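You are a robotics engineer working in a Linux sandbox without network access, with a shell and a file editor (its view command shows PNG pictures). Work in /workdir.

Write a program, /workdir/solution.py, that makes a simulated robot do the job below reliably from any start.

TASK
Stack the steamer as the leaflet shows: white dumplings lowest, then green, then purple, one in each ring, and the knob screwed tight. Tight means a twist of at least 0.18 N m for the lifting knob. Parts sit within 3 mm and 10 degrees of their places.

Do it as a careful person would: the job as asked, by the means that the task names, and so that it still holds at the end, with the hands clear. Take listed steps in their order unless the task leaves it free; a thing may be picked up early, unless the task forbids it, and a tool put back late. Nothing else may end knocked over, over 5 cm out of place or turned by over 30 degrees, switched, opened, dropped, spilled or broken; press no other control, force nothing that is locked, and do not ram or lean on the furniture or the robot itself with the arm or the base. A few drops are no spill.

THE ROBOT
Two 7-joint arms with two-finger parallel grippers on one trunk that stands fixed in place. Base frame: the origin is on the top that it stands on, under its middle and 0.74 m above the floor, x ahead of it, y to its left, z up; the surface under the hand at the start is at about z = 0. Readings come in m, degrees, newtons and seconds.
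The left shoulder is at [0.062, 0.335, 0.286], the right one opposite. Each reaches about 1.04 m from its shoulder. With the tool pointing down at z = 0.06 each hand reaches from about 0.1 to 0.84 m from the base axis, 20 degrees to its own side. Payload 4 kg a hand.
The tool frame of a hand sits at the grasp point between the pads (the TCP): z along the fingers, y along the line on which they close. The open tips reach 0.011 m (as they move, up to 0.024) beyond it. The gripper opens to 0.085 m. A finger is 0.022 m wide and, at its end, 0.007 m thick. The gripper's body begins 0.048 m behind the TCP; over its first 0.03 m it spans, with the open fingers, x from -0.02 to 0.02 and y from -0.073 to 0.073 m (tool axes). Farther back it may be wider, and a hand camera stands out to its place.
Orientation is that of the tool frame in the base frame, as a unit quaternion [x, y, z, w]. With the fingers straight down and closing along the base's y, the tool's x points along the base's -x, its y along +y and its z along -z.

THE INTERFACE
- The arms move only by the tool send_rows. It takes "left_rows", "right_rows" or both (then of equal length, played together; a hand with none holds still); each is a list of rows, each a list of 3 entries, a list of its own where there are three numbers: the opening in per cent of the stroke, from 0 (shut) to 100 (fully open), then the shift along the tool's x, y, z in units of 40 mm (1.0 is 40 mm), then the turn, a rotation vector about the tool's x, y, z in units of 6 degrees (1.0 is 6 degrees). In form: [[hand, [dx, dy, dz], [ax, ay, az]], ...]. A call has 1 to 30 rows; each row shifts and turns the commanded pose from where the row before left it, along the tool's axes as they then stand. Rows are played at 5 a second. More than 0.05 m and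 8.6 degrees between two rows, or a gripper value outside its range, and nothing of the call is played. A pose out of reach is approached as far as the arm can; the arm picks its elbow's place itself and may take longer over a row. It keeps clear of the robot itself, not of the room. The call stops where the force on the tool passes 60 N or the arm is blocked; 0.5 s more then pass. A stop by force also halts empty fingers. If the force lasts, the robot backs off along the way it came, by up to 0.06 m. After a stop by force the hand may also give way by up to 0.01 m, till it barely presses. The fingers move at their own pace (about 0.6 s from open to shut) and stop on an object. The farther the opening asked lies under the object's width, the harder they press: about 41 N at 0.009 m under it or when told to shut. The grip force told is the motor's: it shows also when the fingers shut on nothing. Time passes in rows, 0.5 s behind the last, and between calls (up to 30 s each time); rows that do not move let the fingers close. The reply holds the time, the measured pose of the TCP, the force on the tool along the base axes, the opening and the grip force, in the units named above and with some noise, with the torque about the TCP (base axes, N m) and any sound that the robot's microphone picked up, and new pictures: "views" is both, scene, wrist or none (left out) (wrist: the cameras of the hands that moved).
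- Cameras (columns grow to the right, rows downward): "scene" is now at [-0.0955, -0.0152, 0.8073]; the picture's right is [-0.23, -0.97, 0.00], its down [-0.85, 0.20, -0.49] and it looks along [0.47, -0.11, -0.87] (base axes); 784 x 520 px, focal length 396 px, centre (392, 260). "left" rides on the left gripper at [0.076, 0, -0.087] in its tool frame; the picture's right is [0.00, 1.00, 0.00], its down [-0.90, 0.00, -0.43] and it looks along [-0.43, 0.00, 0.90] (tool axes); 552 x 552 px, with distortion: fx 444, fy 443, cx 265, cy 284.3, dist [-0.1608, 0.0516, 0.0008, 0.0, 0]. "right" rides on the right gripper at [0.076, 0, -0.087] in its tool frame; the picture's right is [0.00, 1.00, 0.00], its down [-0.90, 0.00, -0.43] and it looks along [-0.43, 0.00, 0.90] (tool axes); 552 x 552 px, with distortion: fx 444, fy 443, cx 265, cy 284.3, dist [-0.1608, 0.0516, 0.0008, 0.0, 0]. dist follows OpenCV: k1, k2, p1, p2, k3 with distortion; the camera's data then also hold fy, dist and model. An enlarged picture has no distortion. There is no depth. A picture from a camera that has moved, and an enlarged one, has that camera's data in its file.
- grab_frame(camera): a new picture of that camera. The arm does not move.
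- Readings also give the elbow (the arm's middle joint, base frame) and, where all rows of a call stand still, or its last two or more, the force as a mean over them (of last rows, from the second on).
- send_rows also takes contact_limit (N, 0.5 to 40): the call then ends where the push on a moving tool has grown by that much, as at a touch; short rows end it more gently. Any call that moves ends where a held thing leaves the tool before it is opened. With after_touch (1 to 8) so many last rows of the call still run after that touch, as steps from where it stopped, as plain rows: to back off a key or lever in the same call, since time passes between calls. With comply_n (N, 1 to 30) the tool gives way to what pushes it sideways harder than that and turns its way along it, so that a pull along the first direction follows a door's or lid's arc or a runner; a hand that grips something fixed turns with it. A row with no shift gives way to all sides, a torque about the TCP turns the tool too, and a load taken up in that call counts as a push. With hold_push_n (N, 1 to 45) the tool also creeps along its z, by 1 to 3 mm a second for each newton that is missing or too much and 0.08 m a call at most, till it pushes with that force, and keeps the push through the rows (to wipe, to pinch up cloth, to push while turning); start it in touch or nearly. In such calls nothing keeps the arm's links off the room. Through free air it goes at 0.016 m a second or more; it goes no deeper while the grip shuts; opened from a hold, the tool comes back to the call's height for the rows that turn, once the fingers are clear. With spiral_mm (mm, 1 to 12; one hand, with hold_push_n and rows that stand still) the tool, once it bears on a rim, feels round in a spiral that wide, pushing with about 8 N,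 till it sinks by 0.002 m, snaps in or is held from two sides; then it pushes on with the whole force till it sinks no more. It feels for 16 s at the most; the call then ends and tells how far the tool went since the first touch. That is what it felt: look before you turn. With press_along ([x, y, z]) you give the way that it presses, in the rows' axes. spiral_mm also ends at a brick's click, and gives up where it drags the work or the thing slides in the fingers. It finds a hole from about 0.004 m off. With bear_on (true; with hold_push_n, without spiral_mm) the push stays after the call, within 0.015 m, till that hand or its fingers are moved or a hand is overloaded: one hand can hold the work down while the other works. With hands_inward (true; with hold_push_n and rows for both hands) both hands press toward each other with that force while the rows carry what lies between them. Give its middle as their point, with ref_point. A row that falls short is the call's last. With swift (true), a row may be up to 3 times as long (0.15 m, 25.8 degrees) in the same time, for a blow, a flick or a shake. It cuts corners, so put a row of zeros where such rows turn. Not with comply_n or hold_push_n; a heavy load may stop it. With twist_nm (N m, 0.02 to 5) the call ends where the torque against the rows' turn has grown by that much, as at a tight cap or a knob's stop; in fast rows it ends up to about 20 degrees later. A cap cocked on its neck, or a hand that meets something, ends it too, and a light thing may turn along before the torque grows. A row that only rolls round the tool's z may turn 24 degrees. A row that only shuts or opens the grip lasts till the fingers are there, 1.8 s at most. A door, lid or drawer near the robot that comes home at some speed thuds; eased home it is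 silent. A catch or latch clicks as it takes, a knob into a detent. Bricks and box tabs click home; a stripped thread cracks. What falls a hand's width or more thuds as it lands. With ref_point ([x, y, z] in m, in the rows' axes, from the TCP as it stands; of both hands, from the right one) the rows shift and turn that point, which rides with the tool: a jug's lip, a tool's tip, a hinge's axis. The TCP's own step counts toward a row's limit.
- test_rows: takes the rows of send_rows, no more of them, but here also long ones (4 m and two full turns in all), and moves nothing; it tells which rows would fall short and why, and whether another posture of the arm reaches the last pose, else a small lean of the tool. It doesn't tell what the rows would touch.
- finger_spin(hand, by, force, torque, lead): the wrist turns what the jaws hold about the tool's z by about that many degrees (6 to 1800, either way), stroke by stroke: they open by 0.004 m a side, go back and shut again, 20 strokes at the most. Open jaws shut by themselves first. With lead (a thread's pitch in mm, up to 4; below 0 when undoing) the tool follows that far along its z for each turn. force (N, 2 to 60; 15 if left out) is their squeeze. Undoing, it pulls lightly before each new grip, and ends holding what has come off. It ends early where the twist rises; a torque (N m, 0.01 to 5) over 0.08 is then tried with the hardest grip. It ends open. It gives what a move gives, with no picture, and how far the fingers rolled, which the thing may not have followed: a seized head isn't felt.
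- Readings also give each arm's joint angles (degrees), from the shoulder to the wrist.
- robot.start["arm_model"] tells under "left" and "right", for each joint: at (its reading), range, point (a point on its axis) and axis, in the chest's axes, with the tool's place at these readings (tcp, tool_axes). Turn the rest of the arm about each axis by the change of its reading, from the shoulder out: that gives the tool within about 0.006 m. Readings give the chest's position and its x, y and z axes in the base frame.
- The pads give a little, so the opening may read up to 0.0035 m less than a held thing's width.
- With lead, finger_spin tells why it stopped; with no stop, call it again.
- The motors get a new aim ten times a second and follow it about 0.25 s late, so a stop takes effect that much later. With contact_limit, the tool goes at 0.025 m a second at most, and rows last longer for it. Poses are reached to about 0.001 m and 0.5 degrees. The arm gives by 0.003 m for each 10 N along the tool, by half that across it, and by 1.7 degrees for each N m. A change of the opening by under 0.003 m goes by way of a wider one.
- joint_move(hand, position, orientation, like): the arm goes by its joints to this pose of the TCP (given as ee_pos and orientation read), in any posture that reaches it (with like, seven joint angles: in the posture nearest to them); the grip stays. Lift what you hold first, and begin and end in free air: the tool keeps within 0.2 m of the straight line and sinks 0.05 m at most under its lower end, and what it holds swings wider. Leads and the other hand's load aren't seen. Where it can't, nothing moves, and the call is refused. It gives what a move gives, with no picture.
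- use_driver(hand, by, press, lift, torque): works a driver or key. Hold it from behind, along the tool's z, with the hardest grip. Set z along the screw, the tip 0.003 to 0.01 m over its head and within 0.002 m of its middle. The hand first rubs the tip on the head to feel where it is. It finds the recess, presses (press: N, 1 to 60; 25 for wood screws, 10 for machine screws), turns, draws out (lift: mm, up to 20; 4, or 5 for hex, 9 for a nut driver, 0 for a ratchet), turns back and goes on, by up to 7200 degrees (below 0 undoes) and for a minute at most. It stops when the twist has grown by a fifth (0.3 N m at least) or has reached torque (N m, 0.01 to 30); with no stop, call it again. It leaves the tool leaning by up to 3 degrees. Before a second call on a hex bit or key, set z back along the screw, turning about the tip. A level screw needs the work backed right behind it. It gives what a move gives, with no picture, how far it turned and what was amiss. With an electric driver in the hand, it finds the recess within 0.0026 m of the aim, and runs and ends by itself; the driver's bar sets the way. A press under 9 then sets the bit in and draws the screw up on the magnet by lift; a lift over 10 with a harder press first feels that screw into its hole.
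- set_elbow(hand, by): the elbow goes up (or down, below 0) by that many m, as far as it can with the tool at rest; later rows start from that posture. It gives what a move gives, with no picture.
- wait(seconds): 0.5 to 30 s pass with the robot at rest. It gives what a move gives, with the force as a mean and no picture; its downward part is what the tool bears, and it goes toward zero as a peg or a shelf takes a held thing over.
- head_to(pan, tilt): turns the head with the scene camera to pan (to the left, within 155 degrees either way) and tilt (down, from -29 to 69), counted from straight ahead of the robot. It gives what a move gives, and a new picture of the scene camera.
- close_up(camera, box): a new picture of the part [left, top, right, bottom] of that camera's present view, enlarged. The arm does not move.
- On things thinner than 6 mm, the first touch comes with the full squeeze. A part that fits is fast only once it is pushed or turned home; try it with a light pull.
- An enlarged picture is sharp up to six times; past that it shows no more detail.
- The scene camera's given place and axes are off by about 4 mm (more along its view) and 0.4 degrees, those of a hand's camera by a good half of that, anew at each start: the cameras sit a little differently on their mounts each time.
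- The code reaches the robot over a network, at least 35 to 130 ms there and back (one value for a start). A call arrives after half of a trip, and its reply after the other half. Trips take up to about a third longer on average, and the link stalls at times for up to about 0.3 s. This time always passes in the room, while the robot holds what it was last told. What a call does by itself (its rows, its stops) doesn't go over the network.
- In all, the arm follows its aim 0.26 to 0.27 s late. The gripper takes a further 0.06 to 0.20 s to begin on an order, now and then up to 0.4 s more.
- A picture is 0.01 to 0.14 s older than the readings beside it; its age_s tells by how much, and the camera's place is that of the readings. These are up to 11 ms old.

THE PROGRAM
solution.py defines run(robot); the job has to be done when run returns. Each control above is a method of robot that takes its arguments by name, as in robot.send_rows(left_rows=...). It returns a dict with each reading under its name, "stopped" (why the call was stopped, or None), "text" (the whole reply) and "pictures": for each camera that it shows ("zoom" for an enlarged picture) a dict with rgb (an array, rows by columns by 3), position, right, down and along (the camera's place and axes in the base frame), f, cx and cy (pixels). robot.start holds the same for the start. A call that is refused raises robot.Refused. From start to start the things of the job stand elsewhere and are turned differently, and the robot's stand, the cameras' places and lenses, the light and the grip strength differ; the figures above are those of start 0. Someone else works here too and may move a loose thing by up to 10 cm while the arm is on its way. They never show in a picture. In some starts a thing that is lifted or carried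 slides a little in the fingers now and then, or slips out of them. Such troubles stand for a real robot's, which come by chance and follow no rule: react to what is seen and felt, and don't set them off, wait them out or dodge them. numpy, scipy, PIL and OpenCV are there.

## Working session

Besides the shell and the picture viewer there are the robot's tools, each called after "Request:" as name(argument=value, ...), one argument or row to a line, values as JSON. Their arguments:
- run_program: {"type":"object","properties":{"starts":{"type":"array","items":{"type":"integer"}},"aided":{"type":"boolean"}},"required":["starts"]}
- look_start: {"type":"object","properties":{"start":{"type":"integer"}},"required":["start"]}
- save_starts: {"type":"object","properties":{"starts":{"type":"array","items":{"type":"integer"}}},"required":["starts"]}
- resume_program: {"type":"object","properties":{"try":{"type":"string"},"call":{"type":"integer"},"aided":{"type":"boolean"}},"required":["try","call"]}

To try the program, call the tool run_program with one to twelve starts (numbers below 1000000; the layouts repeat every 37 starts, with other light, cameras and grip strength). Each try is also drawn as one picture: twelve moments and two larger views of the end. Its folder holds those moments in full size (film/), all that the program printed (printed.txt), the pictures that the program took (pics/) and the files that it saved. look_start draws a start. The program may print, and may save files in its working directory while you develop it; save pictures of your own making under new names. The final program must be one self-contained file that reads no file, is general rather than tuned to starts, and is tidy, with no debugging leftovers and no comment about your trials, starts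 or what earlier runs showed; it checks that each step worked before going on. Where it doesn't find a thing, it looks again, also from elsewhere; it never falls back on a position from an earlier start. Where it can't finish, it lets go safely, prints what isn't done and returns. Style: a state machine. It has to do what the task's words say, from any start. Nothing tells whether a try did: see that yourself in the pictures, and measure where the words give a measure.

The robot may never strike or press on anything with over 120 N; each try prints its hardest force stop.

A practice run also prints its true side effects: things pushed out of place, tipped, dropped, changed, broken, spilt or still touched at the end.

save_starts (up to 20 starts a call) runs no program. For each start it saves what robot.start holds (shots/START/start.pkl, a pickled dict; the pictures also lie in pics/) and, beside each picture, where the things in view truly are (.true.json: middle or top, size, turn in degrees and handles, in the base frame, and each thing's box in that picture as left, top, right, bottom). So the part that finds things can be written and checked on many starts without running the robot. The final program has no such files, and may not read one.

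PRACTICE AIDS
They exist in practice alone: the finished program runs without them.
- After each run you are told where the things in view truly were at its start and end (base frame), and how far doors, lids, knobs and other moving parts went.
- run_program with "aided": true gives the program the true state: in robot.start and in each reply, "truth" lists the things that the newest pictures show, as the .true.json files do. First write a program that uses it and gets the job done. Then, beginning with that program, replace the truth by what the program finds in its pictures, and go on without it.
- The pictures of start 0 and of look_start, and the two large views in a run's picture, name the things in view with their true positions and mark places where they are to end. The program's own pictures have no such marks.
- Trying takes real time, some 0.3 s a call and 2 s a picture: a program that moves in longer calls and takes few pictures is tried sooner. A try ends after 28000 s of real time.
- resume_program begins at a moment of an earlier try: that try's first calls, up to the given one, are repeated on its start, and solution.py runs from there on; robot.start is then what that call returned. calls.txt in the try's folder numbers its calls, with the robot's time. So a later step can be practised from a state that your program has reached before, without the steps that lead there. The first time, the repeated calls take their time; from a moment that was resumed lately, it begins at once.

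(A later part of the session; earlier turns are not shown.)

```bash
cd /workdir && sed -n 330,760p src/8_job.py
```

```text
            hand = self.go_and_look(self.ready_hands(spot), looking_at(spot, azimuth, tilt, 0.38),
                                    sight_line(0.33), extra=np.abs(tilt - CAMERA_LEAN) / 25)
            cells = cells[apart(cells, spot) > 0.04]
            if hand:
                cells = examine(hand.name, body.look(hand, bench.blinds()), spot, 0.3)
        return State.CHOOSE

    def spot_plates(self, camera, view):
        bench = self.bench
        for middle in TableMap([view]).discs(bench.room):
            if all(apart(middle, thing.at) > 0.1 for thing in (bench.stand, *bench.of_kind(PLATE))):
                middle[2] = bench.room.floor(middle)
                bench.loose.append(Thing(PLATE, middle))

    # -- fetching a part

    def choose(self):
        """Settle which part comes next, and which hand fetches it in what way."""
        bench = self.bench
        if not bench.steps_left():
            return State.FINISH if self.tight else State.SCREW_TIGHT
        if bench.top_plate and not all(hand.calibrated for hand in self.body.hands):
            return State.CALIBRATE
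        kind = self.step[0]
        things = sorted(bench.of_kind(kind), key=lambda thing: apart(thing.at, bench.stand.at))
        if not things:
            return State.SEARCH
        self.attempt(f"put on the next {kind.name}", 16)
        picks = []
        for aside, thing, hand, start in ((aside, thing, hand, start) for aside in (False, True) for thing in things
                                          for hand in self.ready_hands(thing.at) for start in self.starts(hand)):
            if any(pick.cost < GOOD_COST + ASIDE_COST * aside for pick in picks):
                break
            picks += self.plan_pick(hand, thing, start, aside)
        if not picks:
            self.attempt(f"find a clear way to a {kind.name}", 2)
            bench.loose = [thing for thing in bench.loose if thing not in things]
            return State.SEARCH
        self.pick = min(picks, key=lambda pick: pick.cost)
        return State.APPROACH

    def plan_pick(self, hand, thing, start, aside):
        """The best way (as a list of one, or of none) to grip a part so that it can also be delivered."""
        kind = thing.kind
        azimuths = thing.yaw + np.add.outer(np.arange(45, 360, 90), (-12, 0, 12)).ravel() if kind is PLATE else AZIMUTHS
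        tilts = (0, -20, 20, -40, 45) if aside else kind.tilts
        grips = np.vstack([usual_hold(kind, tilt).poses(thing.at, azimuths) for tilt in tilts])
        extra = 0.02 * np.abs(grips[:, 4] - tilts[0])
        if kind is PLATE:
            extra += 0.05 * np.abs(wrap(grips[:, 3] - thing.yaw - 45, 90))
        extra += self.refusals(grips) + 3 * thing.misses
        from_rest, joints, pose = start
        planner = self.planner(hand, without=thing)
        best = []
        for route in planner.routes(joints, pose, hover_over(grips), (0.0, TRAVEL_HEIGHT), kind.gap,
                                    lambda hovers: descent(kind, hovers), extra=extra, keep=8):
            if best and best[0].cost < route.cost + 2:
                break
            grip = route.legs[-1][-1]
            hold = usual_hold(kind, grip[4], grip[3] - thing.yaw)
            carry = self.plan_carry(planner, route.joints, grip, hold, aside)
            cost = (route.cost + REST_COST * (from_rest and not hand.parked) + ASIDE_COST * aside
                    + (carry.cost if carry else np.inf))
            if cost < (best[0].cost if best else np.inf):
                best = [Pick(cost, hand, thing, route, from_rest, aside)]
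        return best

    def plan_carry(self, planner, joints, pose, hold, aside):
        """The best route for a held part to just over its place, or None."""
        bench, kind = self.bench, hold.kind
        lift = pose[2] - hold.place(pose)[2]
        extra, stop_short = 0.0, 0.03
        if aside:
            spots = bench.free_spots(kind)
            if not len(spots):
                return None
            ends = np.vstack([hold.poses(spot, AZIMUTHS[::2]) for spot in spots])
            extra = np.repeat(0.4 * np.arange(len(spots)), len(AZIMUTHS[::2]))
            heights = (0.06, OVER_ROD)
        elif kind in DUMPLINGS:
            sways = np.array([-36, -18, 0, 18, 36])
            rings = bench.free_rings()
            ends = np.vstack([hold.poses(ring, bearing(ring - bench.stand.at) + sways) for ring in rings])
            extra = np.tile(0.01 * np.abs(sways), len(rings))
            heights = (rings[0, 2] + 0.055, OVER_ROD)
        else:
            quarters = np.arange(0, 360, 90)
            azimuths = {PLATE: bench.stand.yaw + hold.turn + quarters, KNOB: AZIMUTHS,
                        SLEEVE: bench.stand.yaw + np.add.outer(quarters, (30, 45, 60)).ravel()}[kind]
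            seat = KNOB_LOOSE if kind is KNOB else seat_height(*self.step)
            ends = hold.poses(bench.stand.at + seat * UP, azimuths)
            heights, stop_short = (OVER_ROD,), OVER_ROD - seat

        def then(goals):
            places = shifted(goals, -stop_short * UP)
            parts = bench.obstacles(rod=aside or kind in DUMPLINGS)
            return [Leg(straight(goals, places, 5), kind.width, True, parts=parts),
                    Leg(straight(places, withdrawal(places), 3), kind.gap, True, parts=parts)]

        routes = planner.routes(joints, pose, shifted(ends, stop_short * UP), lift + np.array(heights),
                                kind.width, then, hold.load(), extra + self.refusals(ends))
        return routes[0] if routes else None

    def refusals(self, poses):
        """The added cost of poses like those that did not work out."""
        return sum((10.0 * ((apart(poses, pose) < 0.03) & (np.abs(wrap(poses[:, 3] - pose[3])) < 20)
                            & (np.abs(poses[:, 4] - pose[4]) < 5)) for pose in self.refused), 0.0)

    def sight(self, thing):
        """Look at a part with the picking hand, and say whether it is there and what is round it."""
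        bench = self.bench
        on_stack = apart(thing.at, bench.stand.at) < PLATE.radius
        view = self.body.look(self.hand, bench.blinds(stack=not on_stack))
        if on_stack:
            thing.at, fit, _ = fit_outline(view, thing.kind, thing.at, span=0.005)
            return fit > 0.25
        shown = bench.take_in(view, thing.at, 0.16)
        if thing.kind is not PLATE:
            return thing in shown
        fit = find_plate(view, thing.at, 0.03) or find_plate(view, thing.at, 0.11)
        if fit and bench.room.floor(fit.at) != thing.at[2]:
            fit = find_plate(view, np.array([*fit.at[:2], bench.room.floor(fit.at)]), 0.01)
        if fit:
            thing.at, thing.yaw = fit.at, thing.yaw + wrap(fit.yaw - thing.yaw, 90)
        return fit is not None

    def still_there(self, thing):
        """Whether a part is seen about where it was thought to be.  One that is not seen is struck off."""
        at, yaw = thing.at, thing.yaw
        if self.sight(thing):
            return apart(thing.at, at) < 0.006 and abs(thing.yaw - yaw) < 6
        self.hint = at
        self.bench.loose = [other for other in self.bench.loose if other is not thing]
        return False

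    def approach(self):
        """Bring the open hand over the part."""
        pick, hand = self.pick, self.hand
        self.set_out(hand, pick.from_rest, pick.thing.kind.gap)
        if not hand.in_reach(*pick.route.legs):
            self.refused.append(pick.route.legs[-1][-1])
            return State.CHOOSE
        hand.move(*pick.route.legs[:3])
        return State.GRASP if self.still_there(pick.thing) else State.CHOOSE

    def grasp(self):
        """Look once more from close by, go down round the part and shut the fingers on it."""
        hand, thing = self.hand, self.pick.thing
        kind, (azimuth, tilt) = thing.kind, self.pick.route.legs[-1][-1, 3:]
        usual = usual_hold(kind, tilt)
        hand.move(shifted(usual.poses(thing.at, azimuth), 0.03 * UP), speed=0.12)
        if not self.still_there(thing):
            return State.CHOOSE
        grip = usual.poses(thing.at, azimuth)
        above = shifted(grip, 0.03 * UP)
        parts = self.bench.obstacles(without=thing)
        way = straight(above, grip, 3)
        if parts.gap(placed_spheres(hand_spheres(kind.gap), way[:, :3], tool_axes(way))[None])[0] < -0.001:
            return State.CHOOSE
        hand.settle(above)
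        met = hand.move(grip, speed=0.025, touch=5) and hand.pose[2] - grip[2] > 0.002
        if met or abs(hand.grip(kind.squeeze) - kind.width) > 0.0035:
            hand.grip(kind.gap)
            hand.move(above, speed=0.08)
            self.refused += [grip] if met else []
            thing.misses += 1
            return State.CHOOSE
        position, axes = hand.frame
        self.hold = Hold(kind, (thing.at - position) @ axes * [1, 0, 1], hand.pose[4], hand.pose[3] - thing.yaw)
        self.bench.loose.remove(thing)
        return State.CARRY

    def check_hold(self):
        if self.hand.reading("opening") < self.hold.kind.width - 0.0035:
            raise Slipped

    def carry(self):
        """Lift the part and take it to just over its place, or to a free spot if there is no way there."""
        hand, pick = self.hand, self.pick
        self.attempt("carry a part to its place", 15)
        route = self.plan_carry(self.planner(hand), hand.joints, hand.pose, self.hold, pick.aside)
        if route is None:
            place = self.hold.place(hand.pose)
            if place[2] < self.bench.floor(place) + 0.003:
                self.refused.append(hand.pose)
                self.goal = hand.pose
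                return State.PUT_ASIDE
            if pick.aside:
                raise CannotFinish(f"found no clear way with the {self.hold.kind.name}")
            pick.aside = True
            return State.CARRY
        self.goal = route.legs[3][-1]
        if not hand.in_reach(*route.legs):
            self.refused.append(self.goal)
            return State.CARRY
        hand.move(route.legs[0], speed=0.12)
        self.check_hold()
        hand.move(*route.legs[1:3])
        self.check_hold()
        if pick.aside:
            return State.PUT_ASIDE
        return {PLATE: State.THREAD_ON, SLEEVE: State.THREAD_ON, KNOB: State.SET_KNOB}.get(
            self.hold.kind, State.SET_IN_RING)

    # -- putting a part in its place

    def let_go(self):
        hand, kind = self.hand, self.hold.kind
        self.hold = None
        hand.grip(kind.gap)
        hand.move(withdrawal(hand.pose), speed=0.12)

    def put_aside(self):
        """Stand the part on the table, to be gripped anew."""
        hand, hold = self.hand, self.hold
        hand.feel_down(self.goal, 3, beyond=0.006)
        place = hold.place(hand.pose)
        self.bench.loose.append(Thing(hold.kind, np.array([*place[:2], self.bench.floor(place)]),
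                                      hand.pose[3] - hold.turn))
        self.let_go()
        return State.INSPECT

    def set_in_ring(self):
        """Find the ring once more and stand the dumpling in it."""
        hand, hold, bench = self.hand, self.hold, self.bench
        view, before = self.body.look(hand), bench.top_plate.at
        fit = find_plate(view, before, 0.015, least=14) or find_plate(view, before, 0.11, least=18)
        if fit:
            bench.top_plate_seen(fit)
        if apart(bench.top_plate.at, before) > 0.006:
            return State.CARRY
        ring = min(bench.free_rings(), key=lambda ring: apart(ring, hold.place(self.goal)))
        goal = hold.poses(ring + SETTLING * heading(self.goal[3]), self.goal[3])
        hand.settle(shifted(goal, 0.02 * UP))
        hand.feel_down(goal, 2.5, beyond=0.002)
        self.let_go()
        return State.INSPECT

    def see_held_plate(self):
        """Correct the hold by the held plate's steam holes."""
        hand, hold = self.hand, self.hold
        view, pose = self.body.look(hand), hand.pose
        leans = [tuple(np.radians(lean) * heading(pose[3] + 90)[:2]) for lean in (0, -6, 6, -12, 12)]
        fit = find_plate(view, hold.place(pose), 0.012, free=True, leans=leans, least=16)
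        if fit:
            position, axes = hand.frame
            ahead = np.degrees(np.arcsin(fit.axes[:, 2] @ heading(pose[3])))
            self.hold = Hold(PLATE, (fit.at - position) @ axes, pose[4] + ahead,
                             hold.turn + wrap(pose[3] - fit.yaw - hold.turn, 90))
        return fit is not None

    def thread_on(self):
        """Lower a plate or a sleeve down the rod, feeling round where it meets the rod's end or a ledge."""
        hand, stand = self.hand, self.bench.stand
        azimuth, seat = self.goal[3], seat_height(*self.step)
        if self.hold.kind is PLATE:
            self.see_held_plate()
            azimuth += wrap(stand.yaw + self.hold.turn - azimuth, 90)
        hold, axis = self.hold, stand.at
        hand.settle(hold.poses(axis + (ROD_TOP + 0.012) * UP, azimuth))
        for number, twist in enumerate((0, 0, 0, 0, 4, -4, 8, -8, 0)):
            goal = hold.poses(axis + seat * UP, azimuth + twist)
            if number:
                hand.move(at_height(goal, hand.pose[2] + 0.001), speed=0.03)
            over = hand.feel_down(goal, 6, beyond=0.008)
            if over is None:
                break
            if over < (0.012 if number else 0.003):
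                self.let_go()
                return State.INSPECT
            if seat + over > ROD_SHOULDER - 0.008:
                hand.feel_round(5, 0.003)
                if hold.place(hand.pose)[2] > ROD_TOP - 0.006:
                    break
            axis = hold.place(hand.pose) * [1, 1, 0]
        return self.try_again()

    def try_again(self):
        """Lift the part off the rod and set it down, so that both can be measured anew."""
        hand = self.hand
        hand.move(shifted(hand.pose, (OVER_ROD - self.hold.place(hand.pose)[2]) * UP), speed=0.05)
        self.pick.aside = True
        return State.CARRY

    def set_knob(self):
        """Lower the knob over the rod's end, feeling round for it if need be."""
        hand = self.hand
        goal = self.hold.poses(self.bench.stand.at + KNOB_LOOSE * UP, self.goal[3])
        hand.settle(shifted(goal, 0.018 * UP), within=0.0004)
        over = hand.feel_down(goal, 3, beyond=0.004)
        if over is not None and over > 0.002:
            hand.feel_round(5, 0.004)
        if over is None or abs(hand.pose[2] - goal[2]) > 0.0035:
            return self.try_again()
        self.let_go()
        return State.INSPECT

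    def screw_tight(self):
        """Run the knob down its thread stroke by stroke, tighten it, and see that it sits on the sleeve."""
        stand, seat = self.bench.stand, seat_height(KNOB, 3)
        self.attempt("screw the knob tight", 4)
        grips = usual_hold(KNOB, 0).poses(stand.at + seat * UP, AZIMUTHS)
        hand = self.go_and_look(self.ready_hands(stand.at), shifted(grips, 0.04 * UP))
        if hand is None:
            raise CannotFinish("could not get a hand over the knob")
        if self.knob_height(hand) is None:
            return State.INSPECT
        hand.opening, tight = KNOB.gap, False
        for _ in range(16):
            ahead, back = hand.room_to_roll()
            hand.roll(-np.clip(330 - ahead, 0, max(back - 30, 0)), 24)
            hand.settle(np.array([*grips[0, :3], hand.pose[3], 0.0]))
            try:
                if abs(hand.grip(KNOB.squeeze) - KNOB.width) > 0.0035:
                    break
                stroke = np.clip(hand.room_to_roll()[0] - 90, 30, 240)
                tight = hand.roll(stroke, 12, hold_push_n=BEAR_DOWN_N, twist_nm=0.15) and self.tighten(hand)
            finally:
                hand.grip(KNOB.gap)
                hand.aim_at(*hand.frame)
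            if tight:
                break
        hand.settle(np.array([*grips[0, :3], hand.pose[3], 0.0]))
        height = self.knob_height(hand)
        self.tight = tight and height is not None and height < (seat + KNOB_LOOSE) / 2
        hand.move(withdrawal(hand.pose), speed=0.12)
        return State.INSPECT

    def knob_height(self, hand):
        """The height at which a hand over the rod sees the knob's base, or None if it is not there."""
        middle = self.bench.stand.at + (seat_height(KNOB, 3) + KNOB_LOOSE) / 2 * UP
        base, fit, _ = fit_outline(self.body.look(hand), KNOB, middle, ways=np.array([hand.frame[1][:, 1], UP]))
        return base[2] if fit > SEEN and apart(base, middle) < 0.003 and abs(base[2] - middle[2]) < 0.007 else None

    def tighten(self, hand):
        """Turn on in small steps.  Returns whether the wrist read the full twist twice running."""
        height, twists = hand.pose[2], [0.0]
        while len(twists) < 14 and hand.pose[2] > height - 0.004:
            hand.roll(4, 2, hold_push_n=BEAR_DOWN_N, bear_on=True)
            twists.append(hand.reading("moment")[2])
            if min(twists[-2:]) >= TIGHT_NM:
                return True
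            if len(twists) > 4 and max(twists[-3:]) < 0.07:
                break
        return False

    # -- checking

    def inspect(self):
        """Look down on the stack and list what is truly on its top tier."""
        bench = self.bench
        self.attempt("make out the stack", 12)
        view, hand = self.look_down_on_rod()
        if bench.steps_left() and self.step[0] is PLATE:
            seat = bench.stand.at + seat_height(*self.step) * UP
            fit = find_plate(view, seat, 0.015, free=True, least=50)
            if fit and abs(fit.at[2] - seat[2]) < 0.003 and fit.lean < 4:
                bench.stacked.append(Thing(PLATE, seat, fit.yaw))
        if bench.top_plate is None:
            return State.MEASURE_ROD
        before = bench.top_plate.at
        fit = find_plate(view, before, 0.015, least=12) or find_plate(view, before, 0.11, least=14)
        if fit is None:
            return State.INSPECT
        bench.top_plate_seen(fit)
        if apart(fit.at, view.position) > 0.02:
            return State.INSPECT
        bench.read_top_tier(view)
        return State.CHOOSE

    def recover(self):
        """After a slip or a stop: go on with what is still held, or else start afresh from the stack."""
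        again = self.attempt("go on after a slip or a stop", 8)
        if self.bench is None or self.bench.stand not in self.measured:
            return State.FIND_STAND if self.bench else State.LOOK_ROUND
        if self.hold is not None:
            if abs(self.hand.reading("opening") - self.hold.kind.width) < 0.0035:
                self.refused.append(self.goal)
                return State.CARRY
            self.bench.loose.append(self.pick.thing)
            self.let_go()
        elif self.pick is not None:
            self.refused.append(self.pick.route.legs[-1][-1])
        if again > 1:
            self.park_both()
        return State.INSPECT

    def give_up(self):
        """Set down what is held, and end."""
        print(f"Stopped: {self.reason}.")
        if self.hold is not None:
            hand, hold, self.hold = self.hand, self.hold, None
            with suppress(Slipped, Hindered, self.body.robot.Refused):
                route = self.plan_carry(self.planner(hand), hand.joints, hand.pose, hold, aside=True)
                if route:
                    hand.move(*route.legs[:3])
                hand.feel_down(shifted(hand.pose, -hold.place(hand.pose)[2] * UP), 3)
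            with suppress(Slipped, Hindered, self.body.robot.Refused):
                hand.grip(hold.kind.gap)
                hand.move(withdrawal(hand.pose), speed=0.12)
        return State.FINISH

    def finish(self):
        """Take the hands away and say how far the job got."""
        left = self.bench.steps_left() if self.bench else STEPS
        for hand in self.body.hands if self.bench else ():
            with suppress(Slipped, Hindered, self.body.robot.Refused):
                self.park(hand)
        if left:
            print("Not done: " + ", ".join(kind.name for kind, _ in left) + ".")
        elif not self.tight:
            print("Not done: tightening the knob.")
        else:
            print("The steamer is stacked and its knob is tight.")


def run(robot):
    Job(robot).run()
```

```bash
cd /workdir && cat dev/hooks.py dev/load.py dev/sub.py build.py notable.py tmp/x_drop.py tmp/x_screw.py
```

```text
# ======== development only
import time as _time, traceback as _tb, pickle as _pk, io as _io, base64 as _b64, zlib as _zl
np.set_printoptions(precision=4,suppress=True,linewidth=200)
_N=[0]; _JOB=[None]; _PICS=[]
def _truth(body,at,n=1):
    T=getattr(body,'truth',None) or []
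    T=sorted(T,key=lambda t:np.hypot(t['centre'][0]-at[0],t['centre'][1]-at[1])+abs(t['centre'][2]-at[2])*0.3)
    return [(t['name'][:8],t['centre'],t['yaw'],t['tilt']) for t in T[:n]]
_call=Body.call
def _dcall(self,control,**a):
    _N[0]+=1
    try: r=_call(self,control,**a)
    except Exception as e:
        print('   !',_N[0],control,'raised',repr(e)[:200]); raise
    if r.get('truth'): self.truth=r['truth']
    if r.get('pictures'): _PICS.append((_N[0],next(iter(r['pictures'])),r.get('truth'),self.spheres()))
    h=a.get('hand') or ('left' if 'left_rows' in a else 'right')
    if control in('send_rows','joint_move') and _JOB[0] and _JOB[0].bench:
        hd=self.hands[HANDS.index(h)]; gp=[float(Obstacles(boxes=[b]).gap(hd.spheres()[None])[0]) for b in _JOB[0].bench.room.furniture()]
        if min(gp[:5])<0.012 or min(gp)<0.002: print('   gap',_N[0],h,np.round(gp,3))
    if 'leant' in r['text']: print('   LEANT',_N[0],[(k,v) for k,v in r.items() if 'leant' in k])
    if control=='test_rows' and 'fall short' in r['text']: print('   T',_N[0],r['text'][:260].replace('\n',' '))
    elif control in('finger_spin',) or r.get('stopped') or 'out of reach' in r['text'] or r.get('sound') or r.get('sounds') or (control=='send_rows' and ('contact_limit' in a or 'twist_nm' in a or 'hold_push_n' in a)):
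        print('   c',_N[0],control,h,r.get(h+'_ee_pos'),'F',r.get(h+'_ft_force'),'M',r.get(h+'_moment'),'op',r.get(h+'_opening'),r.get(h+'_finger_force'),(r.get('stopped') or '').replace('the force on the tool changed by as much as was asked','TOUCH')[:70].split(';')[0],{k:v for k,v in r.items() if not k.startswith(('left','right','chest','head','clock','text','pictures','stopped','truth','stops so','hardest press'))}, 'OUT' if 'out of reach' in r['text'] else '')
    return r
Body.call=_dcall
def _wrap_state(name):
    f=getattr(Job,name)
    def g(self):
        _JOB[0]=self
        t=_time.process_time(); n=_N[0]
        try:
            _pk.dump(_dump(self),open(f'state_{n:04d}.pkl','wb')) if name in('choose','screw_tight','set_knob','recover','carry','inspect','search') else None
        except Exception as e: print('dump failed',repr(e))
        print(f"[{self.body.readings.get('clock',0):6.1f}] #{n} {name}",self.reason if name=='recover' else '')
        r=f(self)
        dt=_time.process_time()-t
        if name=='choose' and r is State.APPROACH:
            p=self.pick; print('    pick',p.hand.name,p.thing.kind.name,p.thing.at,'grip',p.route.legs[-1][-1,3:],'cost %.1f'%p.cost,'rest' if p.from_rest else '','ASIDE' if p.aside else '','cpu %.1f'%dt)
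        elif dt>2: print('    cpu %.1f'%dt)
        if name in('find_stand','take_stock','search') and self.bench.stand is not None:
            print('    stand',self.bench.stand.at,round(self.bench.stand.yaw,1),{k.name[:6]:len(self.bench.of_kind(k)) for k in (PLATE,*SMALL)})
        if name=='take_stock':
            r_=self.bench.room; print('    mount',self.body.mounts['scene'],'room',round(r_.back,3),round(r_.left,3),round(r_.right,3),r_.leaflet.centre,len(r_.trays))
        if name=='calibrate': print('    mounts',self.body.mounts['left'],self.body.mounts['right'])
        if name=='measure_rod': print('    stand',self.bench.stand.at,round(self.bench.stand.yaw,1),_truth(self.body,self.bench.stand.at+0.09*UP))
        if name=='inspect' and self.bench.top_plate:
            b=self.bench; print('    stacked',len(b.stacked),'stand',b.stand.at,round(b.stand.yaw,1),'offs',[round(1000*float(apart(b.rings(),t.at).min()),1) for t in b.top_dumplings()],'loose on it',[(t.kind.name,round(1000*float(apart(b.rings(),t.at).min()),1)) for t in b.loose if apart(t.at,b.stand.at)<0.072])
        return r
    setattr(Job,name,g)
for _s in State: _wrap_state(_s.name.lower())
_sight=Job.sight
def _dsight(self,thing):
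    a=thing.at; r=_sight(self,thing); print('    sight',_N[0],r,thing.at,'d',(thing.at-a)[:2]*1000,*_truth(self.body,thing.at+0.015*UP)); return r
Job.sight=_dsight
_shp=Job.see_held_plate
def _dshp(self):
    a=self.hold; r=_shp(self); b=self.hold; print('    held',_N[0],r,(b.base-a.base)*1000,'tilt %.1f turn %.1f'%(b.tilt-a.tilt,b.turn-a.turn)); return r
Job.see_held_plate=_dshp
_fd=Hand.feel_down
def _dfd(self,pose,force,beyond=0.003):
    r=_fd(self,pose,force,beyond); print('    felt',None if r is None else round(r*1000,1),'off',(self.pose-pose)[:2]*1000); return r
Hand.feel_down=_dfd
_kh=Job.knob_height
def _dkh(self,hand):
    r=_kh(self,hand); print('    knob height',_N[0],r); return r
Job.knob_height=_dkh
_KINDS={k.name:k for k in (STAND,PLATE,*SMALL)}
def _plain(v):
    if isinstance(v,Kind): return ('K',v.name)
    if isinstance(v,(Thing,Box,Room,Hold,Route)): return ('O',type(v).__name__,{k:_plain(x) for k,x in vars(v).items()})
    if isinstance(v,list): return [_plain(x) for x in v]
    return v
def _obj(v):
    if isinstance(v,tuple) and len(v)>1 and isinstance(v[0],str) and v[0]=='K': return _KINDS[v[1]]
    if isinstance(v,tuple) and len(v)>1 and isinstance(v[0],str) and v[0]=='O': return globals()[v[1]](**{k:_obj(x) for k,x in v[2].items()})
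    if isinstance(v,list): return [_obj(x) for x in v]
    return v
def _dump(j):
    b=j.bench; p=j.pick
    return dict(bench={k:_plain(v) for k,v in vars(b).items()},mounts=j.body.mounts,tints=j.body.tints,hold=_plain(j.hold),goal=j.goal,hint=j.hint,tight=j.tight,refused=j.refused,
        pick=p and (p.cost,p.hand.name,_plain(p.thing),_plain(p.route),p.from_rest,p.aside),
        hands=[{k:v for k,v in vars(h).items() if k not in('body','arm')} for h in j.body.hands],
        start={k:v for k,v in j.body.robot.start.items() if k in('arm_model','chest position','chest axes')},
        readings={k:v for k,v in j.body.readings.items() if k!='pictures'})
def _restore(j,d):
    j.bench=Bench(None); vars(j.bench).update({k:_obj(v) for k,v in d['bench'].items()})
    j.body.mounts,j.body.tints,j.hold,j.goal,j.hint,j.refused=d['mounts'],d['tints'],_obj(d['hold']),d['goal'],d['hint'],d['refused']
    for h,v in zip(j.body.hands,d['hands']): vars(h).update(v)
    p=d['pick']
    if p: j.pick=Pick(p[0],j.body.hands[HANDS.index(p[1])],_obj(p[2]),_obj(p[3]),p[4],p[5])
    j.measured={j.bench.stand}; j.tight=d.get('tight',False)
_RESUME=None
def run(robot):
    try:
        if _RESUME:
            d=_pk.loads(_zl.decompress(_b64.b64decode(_RESUME[1])))
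            for k,v in d['start'].items(): robot.start.setdefault(k,v)
            for k,v in d['readings'].items(): robot.start.setdefault(k,v)
            _N[0]=_RESUME[2]
            j=_JOB[0]=Job(robot); _restore(j,d); j.run(State[_RESUME[0].upper()])
        else: Job(robot).run()
    except Exception: print(_tb.format_exc())
    _pk.dump(_PICS,open('pics.pkl','wb'))
    j=_JOB[0]; print(' '*2600); print('END stacked',len(j.bench.stacked),'clock',j.body.readings.get('clock'),j.reason)
import glob,json,pickle,time,sys,os
for _f in sorted(glob.glob('/workdir/src/*.py')): exec(compile(open(_f).read(),_f,'exec'))
np.set_printoptions(precision=4,suppress=True,linewidth=200)
def load(path):
    p=json.load(open(path[:-4]+'.json'))
    p={k:(np.array(v,float) if isinstance(v,list) else v) for k,v in p.items()}
    p['rgb']=cv2.imread(path)[...,::-1].copy(); return p
def draw(view,pts,im=None,col=(0,255,255),k=1):
    if im is None: im=cv2.resize(view.picture['rgb'][...,::-1].copy(),None,fx=k,fy=k,interpolation=cv2.INTER_CUBIC)
    for u,v in (view.project(np.asarray(pts)).reshape(-1,2)+0.5)*k-0.5: cv2.circle(im,(int(round(u)),int(round(v))),1,col,-1)
    return im
sys.path.insert(0,'/workdir')
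from montage import montage
_h=open('/workdir/dev/hooks.py').read(); exec(_h[_h.index('_KINDS='):_h.index('_RESUME=None')])
class Fake:
    class Refused(Exception): pass
    def __init__(s,st): s.start=st
class Run:
    """r=Run(12,0); r.view(call); r.job(call)"""
    def __init__(s,n,start):
        s.d=f'/workdir/runs/{n:03d}_start{start}'
        calls=[l.split() for l in open(s.d+'/calls.txt') if l[0].isdigit()]
        s.calls=[int(c[0]) for c in calls if c[-1] in('grab_frame','close_up','head_to')]
        files=sorted(f for f in glob.glob(s.d+'/pics/*.png') if '/000_' not in f)
        s.calls=s.calls[-len(files):] if files else []
        s.files=dict(zip(s.calls,files)); s.states=sorted(int(f[-8:-4]) for f in glob.glob(s.d+'/state_*.pkl'))
        s.meta={p[0]:p for p in pickle.load(open(s.d+'/pics.pkl','rb'))} if os.path.exists(s.d+'/pics.pkl') else {}
    def job(s,call):
        n=max([k for k in s.states if k<=call],default=s.states[0]); d=pickle.load(open(f'{s.d}/state_{n:04d}.pkl','rb'))
        j=Job(Fake({**d['start'],**d['readings']})); _restore(j,d); return j
    def camera(s,call):
        k=s.calls.index(call)
        while 'zoom' in s.files[s.calls[k]]: k-=1
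        return s.files[s.calls[k]][:-4].split('_')[-1]
    def view(s,call,blinds=False):
        j=s.job(call); c=s.camera(call); pic=load(s.files[call])
        if call in s.meta: rb=s.meta[call][3]
        else: rb=()
        if c!='scene' and len(rb):
            nh=len(hand_spheres(0.05)); k=len(TRUNK)+11+(0 if c=='left' else nh+14+11); H=rb[k:k+nh,:3]
            z=(H[-10]-H[-1]); z/=np.linalg.norm(z); tcp=H[-10]+0.112*z; x=H[-7]-tcp+0.098*z; x/=np.linalg.norm(x)
            pic['position']=tcp+np.column_stack([x,np.cross(z,x),z])@CAMERA_PLACE
        return View(pic,j.body.mounts[c],j.body.tints[c],rb,j.bench.blinds() if blinds else ())
    def truth(s,call): return s.meta[call][2]
    def show(s,calls,cols=4,scale=0.7,out='tmp/m1.png'): montage([s.files[c] for c in calls],out,cols,scale,[str(c) for c in calls])
def sub(f,a,b,n=1):
    f='/workdir/src/'+f if '/' not in f else f
    s=open(f).read(); assert s.count(a)>=1,(f,a); assert n==0 or s.count(a)==1,('many',f,a); open(f,'w').write(s.replace(a,b))
def between(f,a,b,new):
    f='/workdir/src/'+f if '/' not in f else f
    s=open(f).read(); i=s.index(a); j=s.index(b,i+1) if b else len(s); open(f,'w').write(s[:i]+new+s[j:])
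"""python build.py [dev [statefile statename [extra.py]]]"""
import sys,glob,base64,zlib,re
s=''.join(open(f).read() for f in sorted(glob.glob('/workdir/src/*.py')))
if len(sys.argv)>1:
    h=open('/workdir/dev/hooks.py').read()
    if len(sys.argv)>3:
        n=int(re.search(r'state_(\d+)',sys.argv[2]).group(1))
        h=h.replace('_RESUME=None','_RESUME=%r'%((sys.argv[3],base64.b64encode(zlib.compress(open(sys.argv[2],'rb').read())).decode(),n),))
    s+=h
    for f in sys.argv[4:] if len(sys.argv)>3 else sys.argv[2:]: s+='\n'+open(f).read()
compile(s,'solution.py','exec'); open('/workdir/solution.py','w').write(s); print(len(s.split('\n')),'lines')
import sys,re,glob
import numpy as np
for d in sys.argv[1:]:
  for f in sorted(glob.glob(f'/workdir/runs/{int(d):03d}_*/printed.txt' if d.isdigit() else d+'/printed.txt')):
    print('==',f.split('/')[-2]); last=''; pick=''; felt=[]
    for l in open(f):
        l=l.rstrip(); s=l.strip()
        if not s: continue
        if s.startswith('['): last=s
        if s.startswith('pick'): pick=' '.join(s.split()[1:3])
        show=False
        if s.startswith('['): show=any(w in s for w in ('recover','search','give_up','put_aside'))
        elif s.startswith('sight'):
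            m=re.search(r' d \[([^\]]*)\]',s); show='False' in s or np.hypot(*map(float,m.group(1).split()))>6
        elif s.startswith('felt'): 
            v=s.split()[1]; show=(v!='None' and abs(float(v))>1.6) or (v=='None' and 'set_in' in last)
        elif s.startswith('stacked'): show='loose on it []' not in s or max([0]+eval(re.search(r'offs (\[[^\]]*\])',s).group(1)))>1.9
        elif s.startswith('c '): show=('stopped in' in s and 'TOUCH' not in s) or 'OUT' in s or 'sound' in s or 'finger_spin' in s or ('TOUCH' in s and 'grasp' in last) or 'joint_move' in s
        elif s.startswith('held'): 
            m=re.search(r'\[([^\]]*)\]',s); show='False' in s or np.linalg.norm(list(map(float,m.group(1).split())))>1.5
        elif s.startswith('pick'): show='ASIDE' in s or float(re.search(r'cost (\S+)',s).group(1))>10
        elif s.startswith(('mount','cpu')): show=False
        elif s.startswith('stand'): show='take_stock' in last and not s.endswith("3, 'white ': 4, 'green ': 4, 'purple': 4, 'sleeve': 3, 'knob': 1}") or 'search' in last
        else: show=True
        if show: print('  ',('' if s.startswith('[') else last.split(']')[-1].strip()+' '+pick+' |'),re.sub(r' +',' ',s)[:200])
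def _test(self):
    bench=self.bench
    for h in self.body.hands: h.calibrated=True
    todo=[(SLEEVE,90,0.05),(KNOB,80,0.07),(SLEEVE,0,0.12),(SLEEVE,15,0.1)]+[(k,t,z) for k,(t,z) in zip(DUMPLINGS*4,((0,.12),(90,.06),(60,.08),(110,.08),(75,.06),(10,.15),(45,.1),(95,.1),(30,.12),(110,.1),(85,.05),(20,.2)))]
    done=[]
    for kind,turn,z in todo:
      for _try in range(3):
        try:
            picks=[]
            for thing in [t for t in bench.of_kind(kind) if all(apart(t.at,d)>0.05 for d in done)]:
                for hand in self.ready_hands(thing.at)[:1]:
                    for from_rest,joints,pose in self.starts(hand):
                        grips=usual_hold(kind,-35).poses(thing.at,AZIMUTHS)
                        def then(h):
                            L=descent(kind,h); g=L[-1].poses[:,0]; up=shifted(g,z*UP); t=up.copy(); t[:,4]+=turn
                            return L+[Leg(straight(g,up,2),kind.width,True),Leg(straight(up,t,5),kind.width,True)]
                        for route in self.planner(hand,without=thing).routes(joints,pose,hover_over(grips),(0.0,TRAVEL_HEIGHT),kind.gap,then,extra=self.refusals(grips)):
                            route.legs=route.legs[:-2]; picks.append(Pick(route.cost+2.5*from_rest,hand,thing,route,from_rest,True))
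                if picks and min(p.cost for p in picks)<5: break
            if not picks: print('NO WAY',kind.name,turn); break
            self.pick=min(picks,key=lambda p:p.cost); hand=self.hand
            if self.approach() is not State.GRASP or self.grasp() is not State.CARRY: continue
            at=self.pick.thing.at; up=shifted(hand.pose,z*UP); t=up.copy(); t[4]+=turn
            hand.move(up,t); hand.grip(STROKE); self.hold=None; self.body.call('wait',seconds=2)
            hand.move(shifted(up,0.05*UP)*[1,1,1,1,0])
            for tilt,dist in ((CAMERA_LEAN,0.25),(-20,0.2)):
                if self.go_and_look([hand],looking_at(at,AZIMUTHS,tilt,dist)):
                    self.body.look(hand)
                    p=self.body.call('close_up',camera=hand.name,box=[115,134,415,434]) if tilt>0 else None
                    if p:
                        T=sorted([t for t in p['truth'] if kind.name.split()[0] in t['name']],key=lambda t:apart(np.array(t['centre']),at))[:1]
                        print('DROP',_N[0],kind.name,turn,z,at,T)
            if T: done.append(np.array(T[0]['centre'])); bench.loose.append(Thing(kind,np.array([*T[0]['centre'][:2],0.0]),misses=9))
            break
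        except (Slipped,Hindered,self.body.robot.Refused) as e: print('TROUBLE',repr(e)); self.hold=None; self.park_both()
    self.park_both(); self.scene_views(); _pk.dump(_dump(self),open(f'state_{_N[0]:04d}.pkl','wb'))
    return None
Job.choose=_test
def _tr(self,hand):
    v=self.body.view(hand.name,hand.last_pic) if 0 else None
    p=self.body.call('close_up',camera=hand.name,box=[220,250,312,342])
    T={t['name']:t for t in p['truth']}
    k=[T[k]['yaw'] for k in T if 'knob' in k]; s=[T[k]['yaw'] for k in T if 'stand' in k]
    return dict(knob=k,stand=s,n=len(T))
def _test(self):
    stand, seat = self.bench.stand, seat_height(KNOB, 3)
    grips = usual_hold(KNOB, 0).poses(stand.at + seat * UP, AZIMUTHS)
    hand = self.go_and_look(self.ready_hands(stand.at), shifted(grips, 0.04 * UP))
    hand.opening=KNOB.gap
    def regrip():
        hand.grip(KNOB.gap); hand.aim_at(*hand.frame)
        ahead, back = hand.room_to_roll()
        hand.roll(-np.clip(330 - ahead, 0, max(back - 30, 0)), 24)
        hand.settle(np.array([*grips[0, :3], hand.pose[3], 0.0]))
        return hand.grip(0.0)
    for _ in range(14):
        regrip()
        stroke = np.clip(hand.room_to_roll()[0] - 90, 30, 240)
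        t=hand.roll(stroke, 12, hold_push_n=5, twist_nm=0.10)
        if t: break
    print('RAN DOWN',_tr(self,hand))
    def turn(angle,T,P,step=2):
        o=regrip(); a=hand.pose[3]; k0=_tr(self,hand)
        t=hand.roll(angle,step,twist_nm=T,**(dict(hold_push_n=P) if P else {})); b=hand.pose[3]; z=hand.pose[2]
        k1=_tr(self,hand); hand.grip(KNOB.gap)
        print('TURN',angle,'T',T,'P',P,'op',o,'stopped',t,'hand',round(wrap(a-b),1),'z',round(z,4),k0,k1,_tr(self,hand))
    for T in (0.10,0.14,0.18,0.22,0.25,0.28,0.31): turn(50,T,5)
    for T in (0.14,0.18,0.22,0.25): turn(-20,T,5)
    for T in (0.22,0.25,0.28,0.31): turn(50,T,0)
    turn(-40,0.5,5)
    regrip(); r=self.body.call('finger_spin',hand=hand.name,by=180,torque=0.26,lead=1.25); print('SPIN',r['text'][:200],_tr(self,hand))
    hand.aim_at(*hand.frame)
    hand.grip(KNOB.gap); hand.move(withdrawal(hand.pose))
    return None
Job.screw_tight=_test
```

```bash
cd /workdir && cat tmp/t21.py; echo ------; cat tmp/t22.py; echo ------; cat tmp/t25.py; echo ------; cat tmp/t26.py; echo -----; cat tmp/t5.py; nproc
```

```text
exec(open('tmp/t11.py').read().split("if __name__")[0])
# dataset of inspect views
out=[]
for d in sorted(glob.glob('runs/02[015]_start*')):
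    run,s=int(d[5:8]),int(d.split('start')[1])
    try: r=Run(run,s)
    except Exception as e: print(d,e); continue
    n=0
    try: L=list(inspects(r))
    except Exception as e: print(d,'x',repr(e)); continue
    for pick,nxt in L:
        if nxt not in r.files or nxt not in r.states or nxt not in r.meta: continue
        try: j=r.job(nxt)
        except Exception as e: print(d,nxt,repr(e)); break
        b=j.bench
        if b.top_plate is None: continue
        v=r.view(nxt); v.blinds=b.blinds(stack=False)
        out.append(dict(id=(run,s,nxt),pic=v.picture,mount=j.body.mounts[r.camera(nxt)],tint=v.tint,robot=v.robot,plate=(b.top_plate.at,b.top_plate.yaw),stand=b.stand.at,tiers=b.tiers,truth=r.truth(nxt),pick=pick)); n+=1
    print(d,n)
pickle.dump(out,open('tmp/inspects.pkl','wb'))
print(len(out))
------
exec(open('dev/load.py').read())
D=pickle.load(open('tmp/inspects.pkl','rb'))
def holes_shown(view,plate_at,yaw,k):
    dots=plate_at+PLATE_DOTS[21*k:21*k+16]@about_z(yaw).T
    grey=view.smooth.mean(2)
    mid=view.sample(grey,dots)
    ring=view.sample(grey,dots[:,None]+0.0026*heading(np.arange(0,360,60)))
    return ((np.sort(ring,1)[:,1]-mid)/(np.sort(ring,1)[:,1]+10)>0.1).mean()
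rows=[]
for d in D:
    v=View(d['pic'],d['mount'],d['tint'],d['robot']); at,yaw=d['plate']; kind=DUMPLINGS[d['tiers']-1]
    rings=at+RING_CIRCLE*heading(yaw+np.arange(0,360,90))+PLATE_SKIN*UP
    T=[t for t in d['truth'] if 'dumpling' in t['name'] and abs(t['centre'][2]-at[2]-0.018)<0.01]
    P=[t for t in d['truth'] if 'plate' in t['name'] and abs(t['centre'][2]-at[2]-0.0085)<0.004]
    for k,ring in enumerate(rings):
        t=[t for t in T if apart(np.array(t['centre']),ring)<0.02]
        base,fit,inv=fit_outline(v,kind,ring,span=0.02)
        b2,f2,_=fit_outline(v,kind,ring,span=0.005)
        h=holes_shown(v,at,yaw,k)
        rows.append((d['id'],kind.colour,k,bool(t),h,fit,1000*apart(base,ring),f2,1000*apart(b2,ring),1000*apart(b2,np.array(t[0]['centre'])) if t else -1,len(d['truth'])))
pickle.dump(rows,open('tmp/rows.pkl','wb'))
for occ in (True,False):
  for c in ('white','green','purple'):
    R=np.array([r[4:10] for r in rows if r[3]==occ and r[1]==c])
    print(occ,c,len(R)); print(np.percentile(R,[0,1,5,50,95,99,100],axis=0).round(2).T)
for r in rows:
    if (r[3] and (r[4]>0.1 or r[5]<0.6 or r[6]>2.2)) or (not r[3] and (r[4]<0.6 or r[5]>0.35)): print(r[0],r[1],r[2],r[3],np.round(r[4:],2))
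------
exec(open('dev/load.py').read())
import re,ast
ims=[];lab=[];DS=[]
for s in (12,9,4):
    r=Run(28,s); j=r.job(10**6)
    for l in open(r.d+'/printed.txt'):
        if not l.startswith('DROP'): continue
        n=int(l.split()[1]); T=ast.literal_eval(l[l.index('[{'):])[0]; c=np.array(T['centre'])
        cs=[k for k in r.calls if n-1<=k<=n+8 and 'zoom' not in r.files[k]][:2]
        for k in cs:
            v=r.view(k); DS.append(dict(id=(s,k),pic=v.picture,mount=j.body.mounts[r.camera(k)],tint=v.tint,robot=v.robot,T=T))
            if T['tilt']==0: continue
            p=v.project(c); h=int(0.04*v.scale_at(c))
            im=cv2.getRectSubPix(v.picture['rgb'][...,::-1].copy(),(2*h,2*h),(float(p[0]),float(p[1]))); ims.append(cv2.resize(im,(200,200),interpolation=cv2.INTER_CUBIC)); lab.append(f"{s}/{k} t{T['tilt']}")
montage(ims,'tmp/m1.png',6,1.0,lab); pickle.dump(DS,open('tmp/drops.pkl','wb'))
------
exec(open('dev/load.py').read())
DS=pickle.load(open('tmp/drops.pkl','rb'))
def resting(kind,lean,yaw):
    up,out=np.cos(np.radians(lean)),np.sin(np.radians(lean))
    waist=np.mean([h for r,h in kind.outline if r*MM==kind.radius])*MM
    lowest=min(h*up-r*out for r,h in kind.outline)*MM
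    return -waist*out*heading(yaw)-lowest*UP, up*UP+out*heading(yaw)
K={'spacer sleeve':SLEEVE,**{k.name:k for k in DUMPLINGS}}
for a,b in zip(DS[::2],DS[1::2]):
    T=a['T']; kind=K[T['name']]; c=np.array(T['centre']); fl=0.004 if c[2]>0.0185 and T['tilt']!=38 else 0
    V=[View(d['pic'],d['mount'],d['tint'],d['robot']) for d in (a,b)]
    if min(v.sample(v.clear,c[None])[0] for v in V)<0.5: continue
    t=time.process_time(); res={}
    for lean in ((0,90) if kind is SLEEVE else (0,122,143)):
        for yaw in (np.arange(0,360,15.) if lean else [0.]):
            off,axis=resting(kind,lean,yaw)
            res[lean,yaw]=[fit_outline(v,kind,np.array([c[0],c[1],fl])+off,axis)[1] for v in V]
    best=max((k for k in res if k[0]),key=lambda k:np.mean(res[k])); opp=max((k for k in res if k[0] and abs(wrap(k[1]-best[1]))>60),key=lambda k:np.mean(res[k]))
    print(a['id'],T['name'][:6],T['tilt'],'upright',np.round(res[0,0.],2),'best',best[0],int(best[1]),np.round(res[best],2),'other',opp[0],int(opp[1]),np.round(res[opp],2),'cpu %.1f'%(time.process_time()-t))
-----
exec(open('/workdir/dev/load.py').read())
class Fake:
    class Refused(Exception): pass
    def __init__(s,st): s.start=st
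def setq(job,hand,q):
    tcp,tool=(p[0] for p in hand.arm.forward(q[None])[:2]); r=job.body.readings=dict(job.body.readings)
    r[hand.name+'_joint angles']=np.degrees(q); r[hand.name+'_ee_pos']=tcp; r[hand.name+'_orientation']=Rotation.from_matrix(tool).as_quat(); hand.aim_at(tcp,tool)
def setup(s):
    st=pickle.load(open(f'shots/{s}/start.pkl','rb')); T=json.load(open(f'shots/{s}/pics/000_scene.true.json'))['things']
    job=Job(Fake(st)); body=job.body
    v=body.view('scene',st['pictures']['scene']); body.tints['scene']=wood_tint(v,level_grid(np.array([0.35,0,0]),0.35,0.005).reshape(-1,3)); v=body.view('scene',v.picture)
    b=job.bench=Bench(TableMap([v]).room())
    for t in T:
        k={'steamer stand':STAND,'steaming plate':PLATE,'spacer sleeve':SLEEVE,'white dumpling':WHITE,'green dumpling':GREEN,'purple dumpling':PURPLE}[t['name']]
        th=Thing(k,np.array([*t['centre'][:2],t['foot_top_z'][0]]),t['yaw'])
        if k is STAND: b.stand=th
        else: b.loose.append(th)
    b.take_in(body.view('scene',v.picture,b.blinds()),np.array([0.35,0,0]),0.85,sure=False)
    furniture=Obstacles(boxes=b.room.furniture())
    for hand in body.hands:
        hand.rest=max([hand.arm.rest_posture(o) for o in (30,20,10,0,-10)],key=lambda j:min(furniture.gap(hand.arm.spheres(j,STROKE)[None,:-13])[0],0.05))
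        hand.calibrated=True
    return job
if __name__=='__main__':
  for s in map(int,sys.argv[1:]):
    job=setup(s); b=job.bench; out=[]; t0=time.time()
    for h in job.body.hands:
        r=job.planner(h,other_at_rest=False).routes(h.joints,h.pose,h.arm.pose_at(h.rest)[None],(TRAVEL_HEIGHT,0.35),h.opening)
        out.append('park%s:%s'%(h.name[0],'%.0f'%r[0].cost if r else 'NONE')); setq(job,h,h.rest); h.parked=True
    while b.steps_left():
        kind,tier=job.step
        def put(at=None):
            b.stacked.append(Thing(kind,(b.free_rings()[0] if at is None else at) if kind in DUMPLINGS else b.stand.at+seat_height(kind,tier)*UP,b.stand.yaw))
        if not b.of_kind(kind): put(); continue
        t=time.time()
        try:
            things=list(b.loose)
            if job.choose() is not State.APPROACH: b.loose=things; raise CannotFinish
        except CannotFinish as e:
            out.append(f'\n  FAIL {kind.name} {[t.at.round(3) for t in b.of_kind(kind)]}\n'); b.loose.remove(b.of_kind(kind)[0]); put(); continue
        p=job.pick; h=p.hand; o=job.body.other(h); setq(job,o,o.rest); o.parked=True; h.parked=False
        setq(job,h,p.route.joints); g=p.route.legs[-1][-1]; hold=usual_hold(kind,g[4],g[3]-p.thing.yaw); b.loose.remove(p.thing)
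        c=job.plan_carry(job.planner(h),h.joints,g,hold,p.aside); setq(job,h,c.joints); at=hold.place(c.legs[3][-1])
        out.append('%s%s%s%.0f(%.0fs)'%(kind.name[:2],h.name[0].upper(),'*'*p.aside+'^'*p.from_rest,p.cost,time.time()-t))
        if p.aside: b.loose.append(Thing(kind,at,c.legs[3][-1][3]-hold.turn))
        else:
            put(at)
            goals=looking_at(b.stand.at+ROD_TOP*UP,AZIMUTHS,CAMERA_LEAN,0.15)
            r=job.planner(h).routes(h.joints,h.pose,goals,(0.0,TRAVEL_HEIGHT,0.33),STROKE)
            if r: setq(job,h,r[0].joints); out[-1]+='i%.0f'%r[0].cost
            else: out[-1]+='iNONE'
    print(s,' '.join(out),'total %.0fs'%(time.time()-t0),flush=True)
2
```

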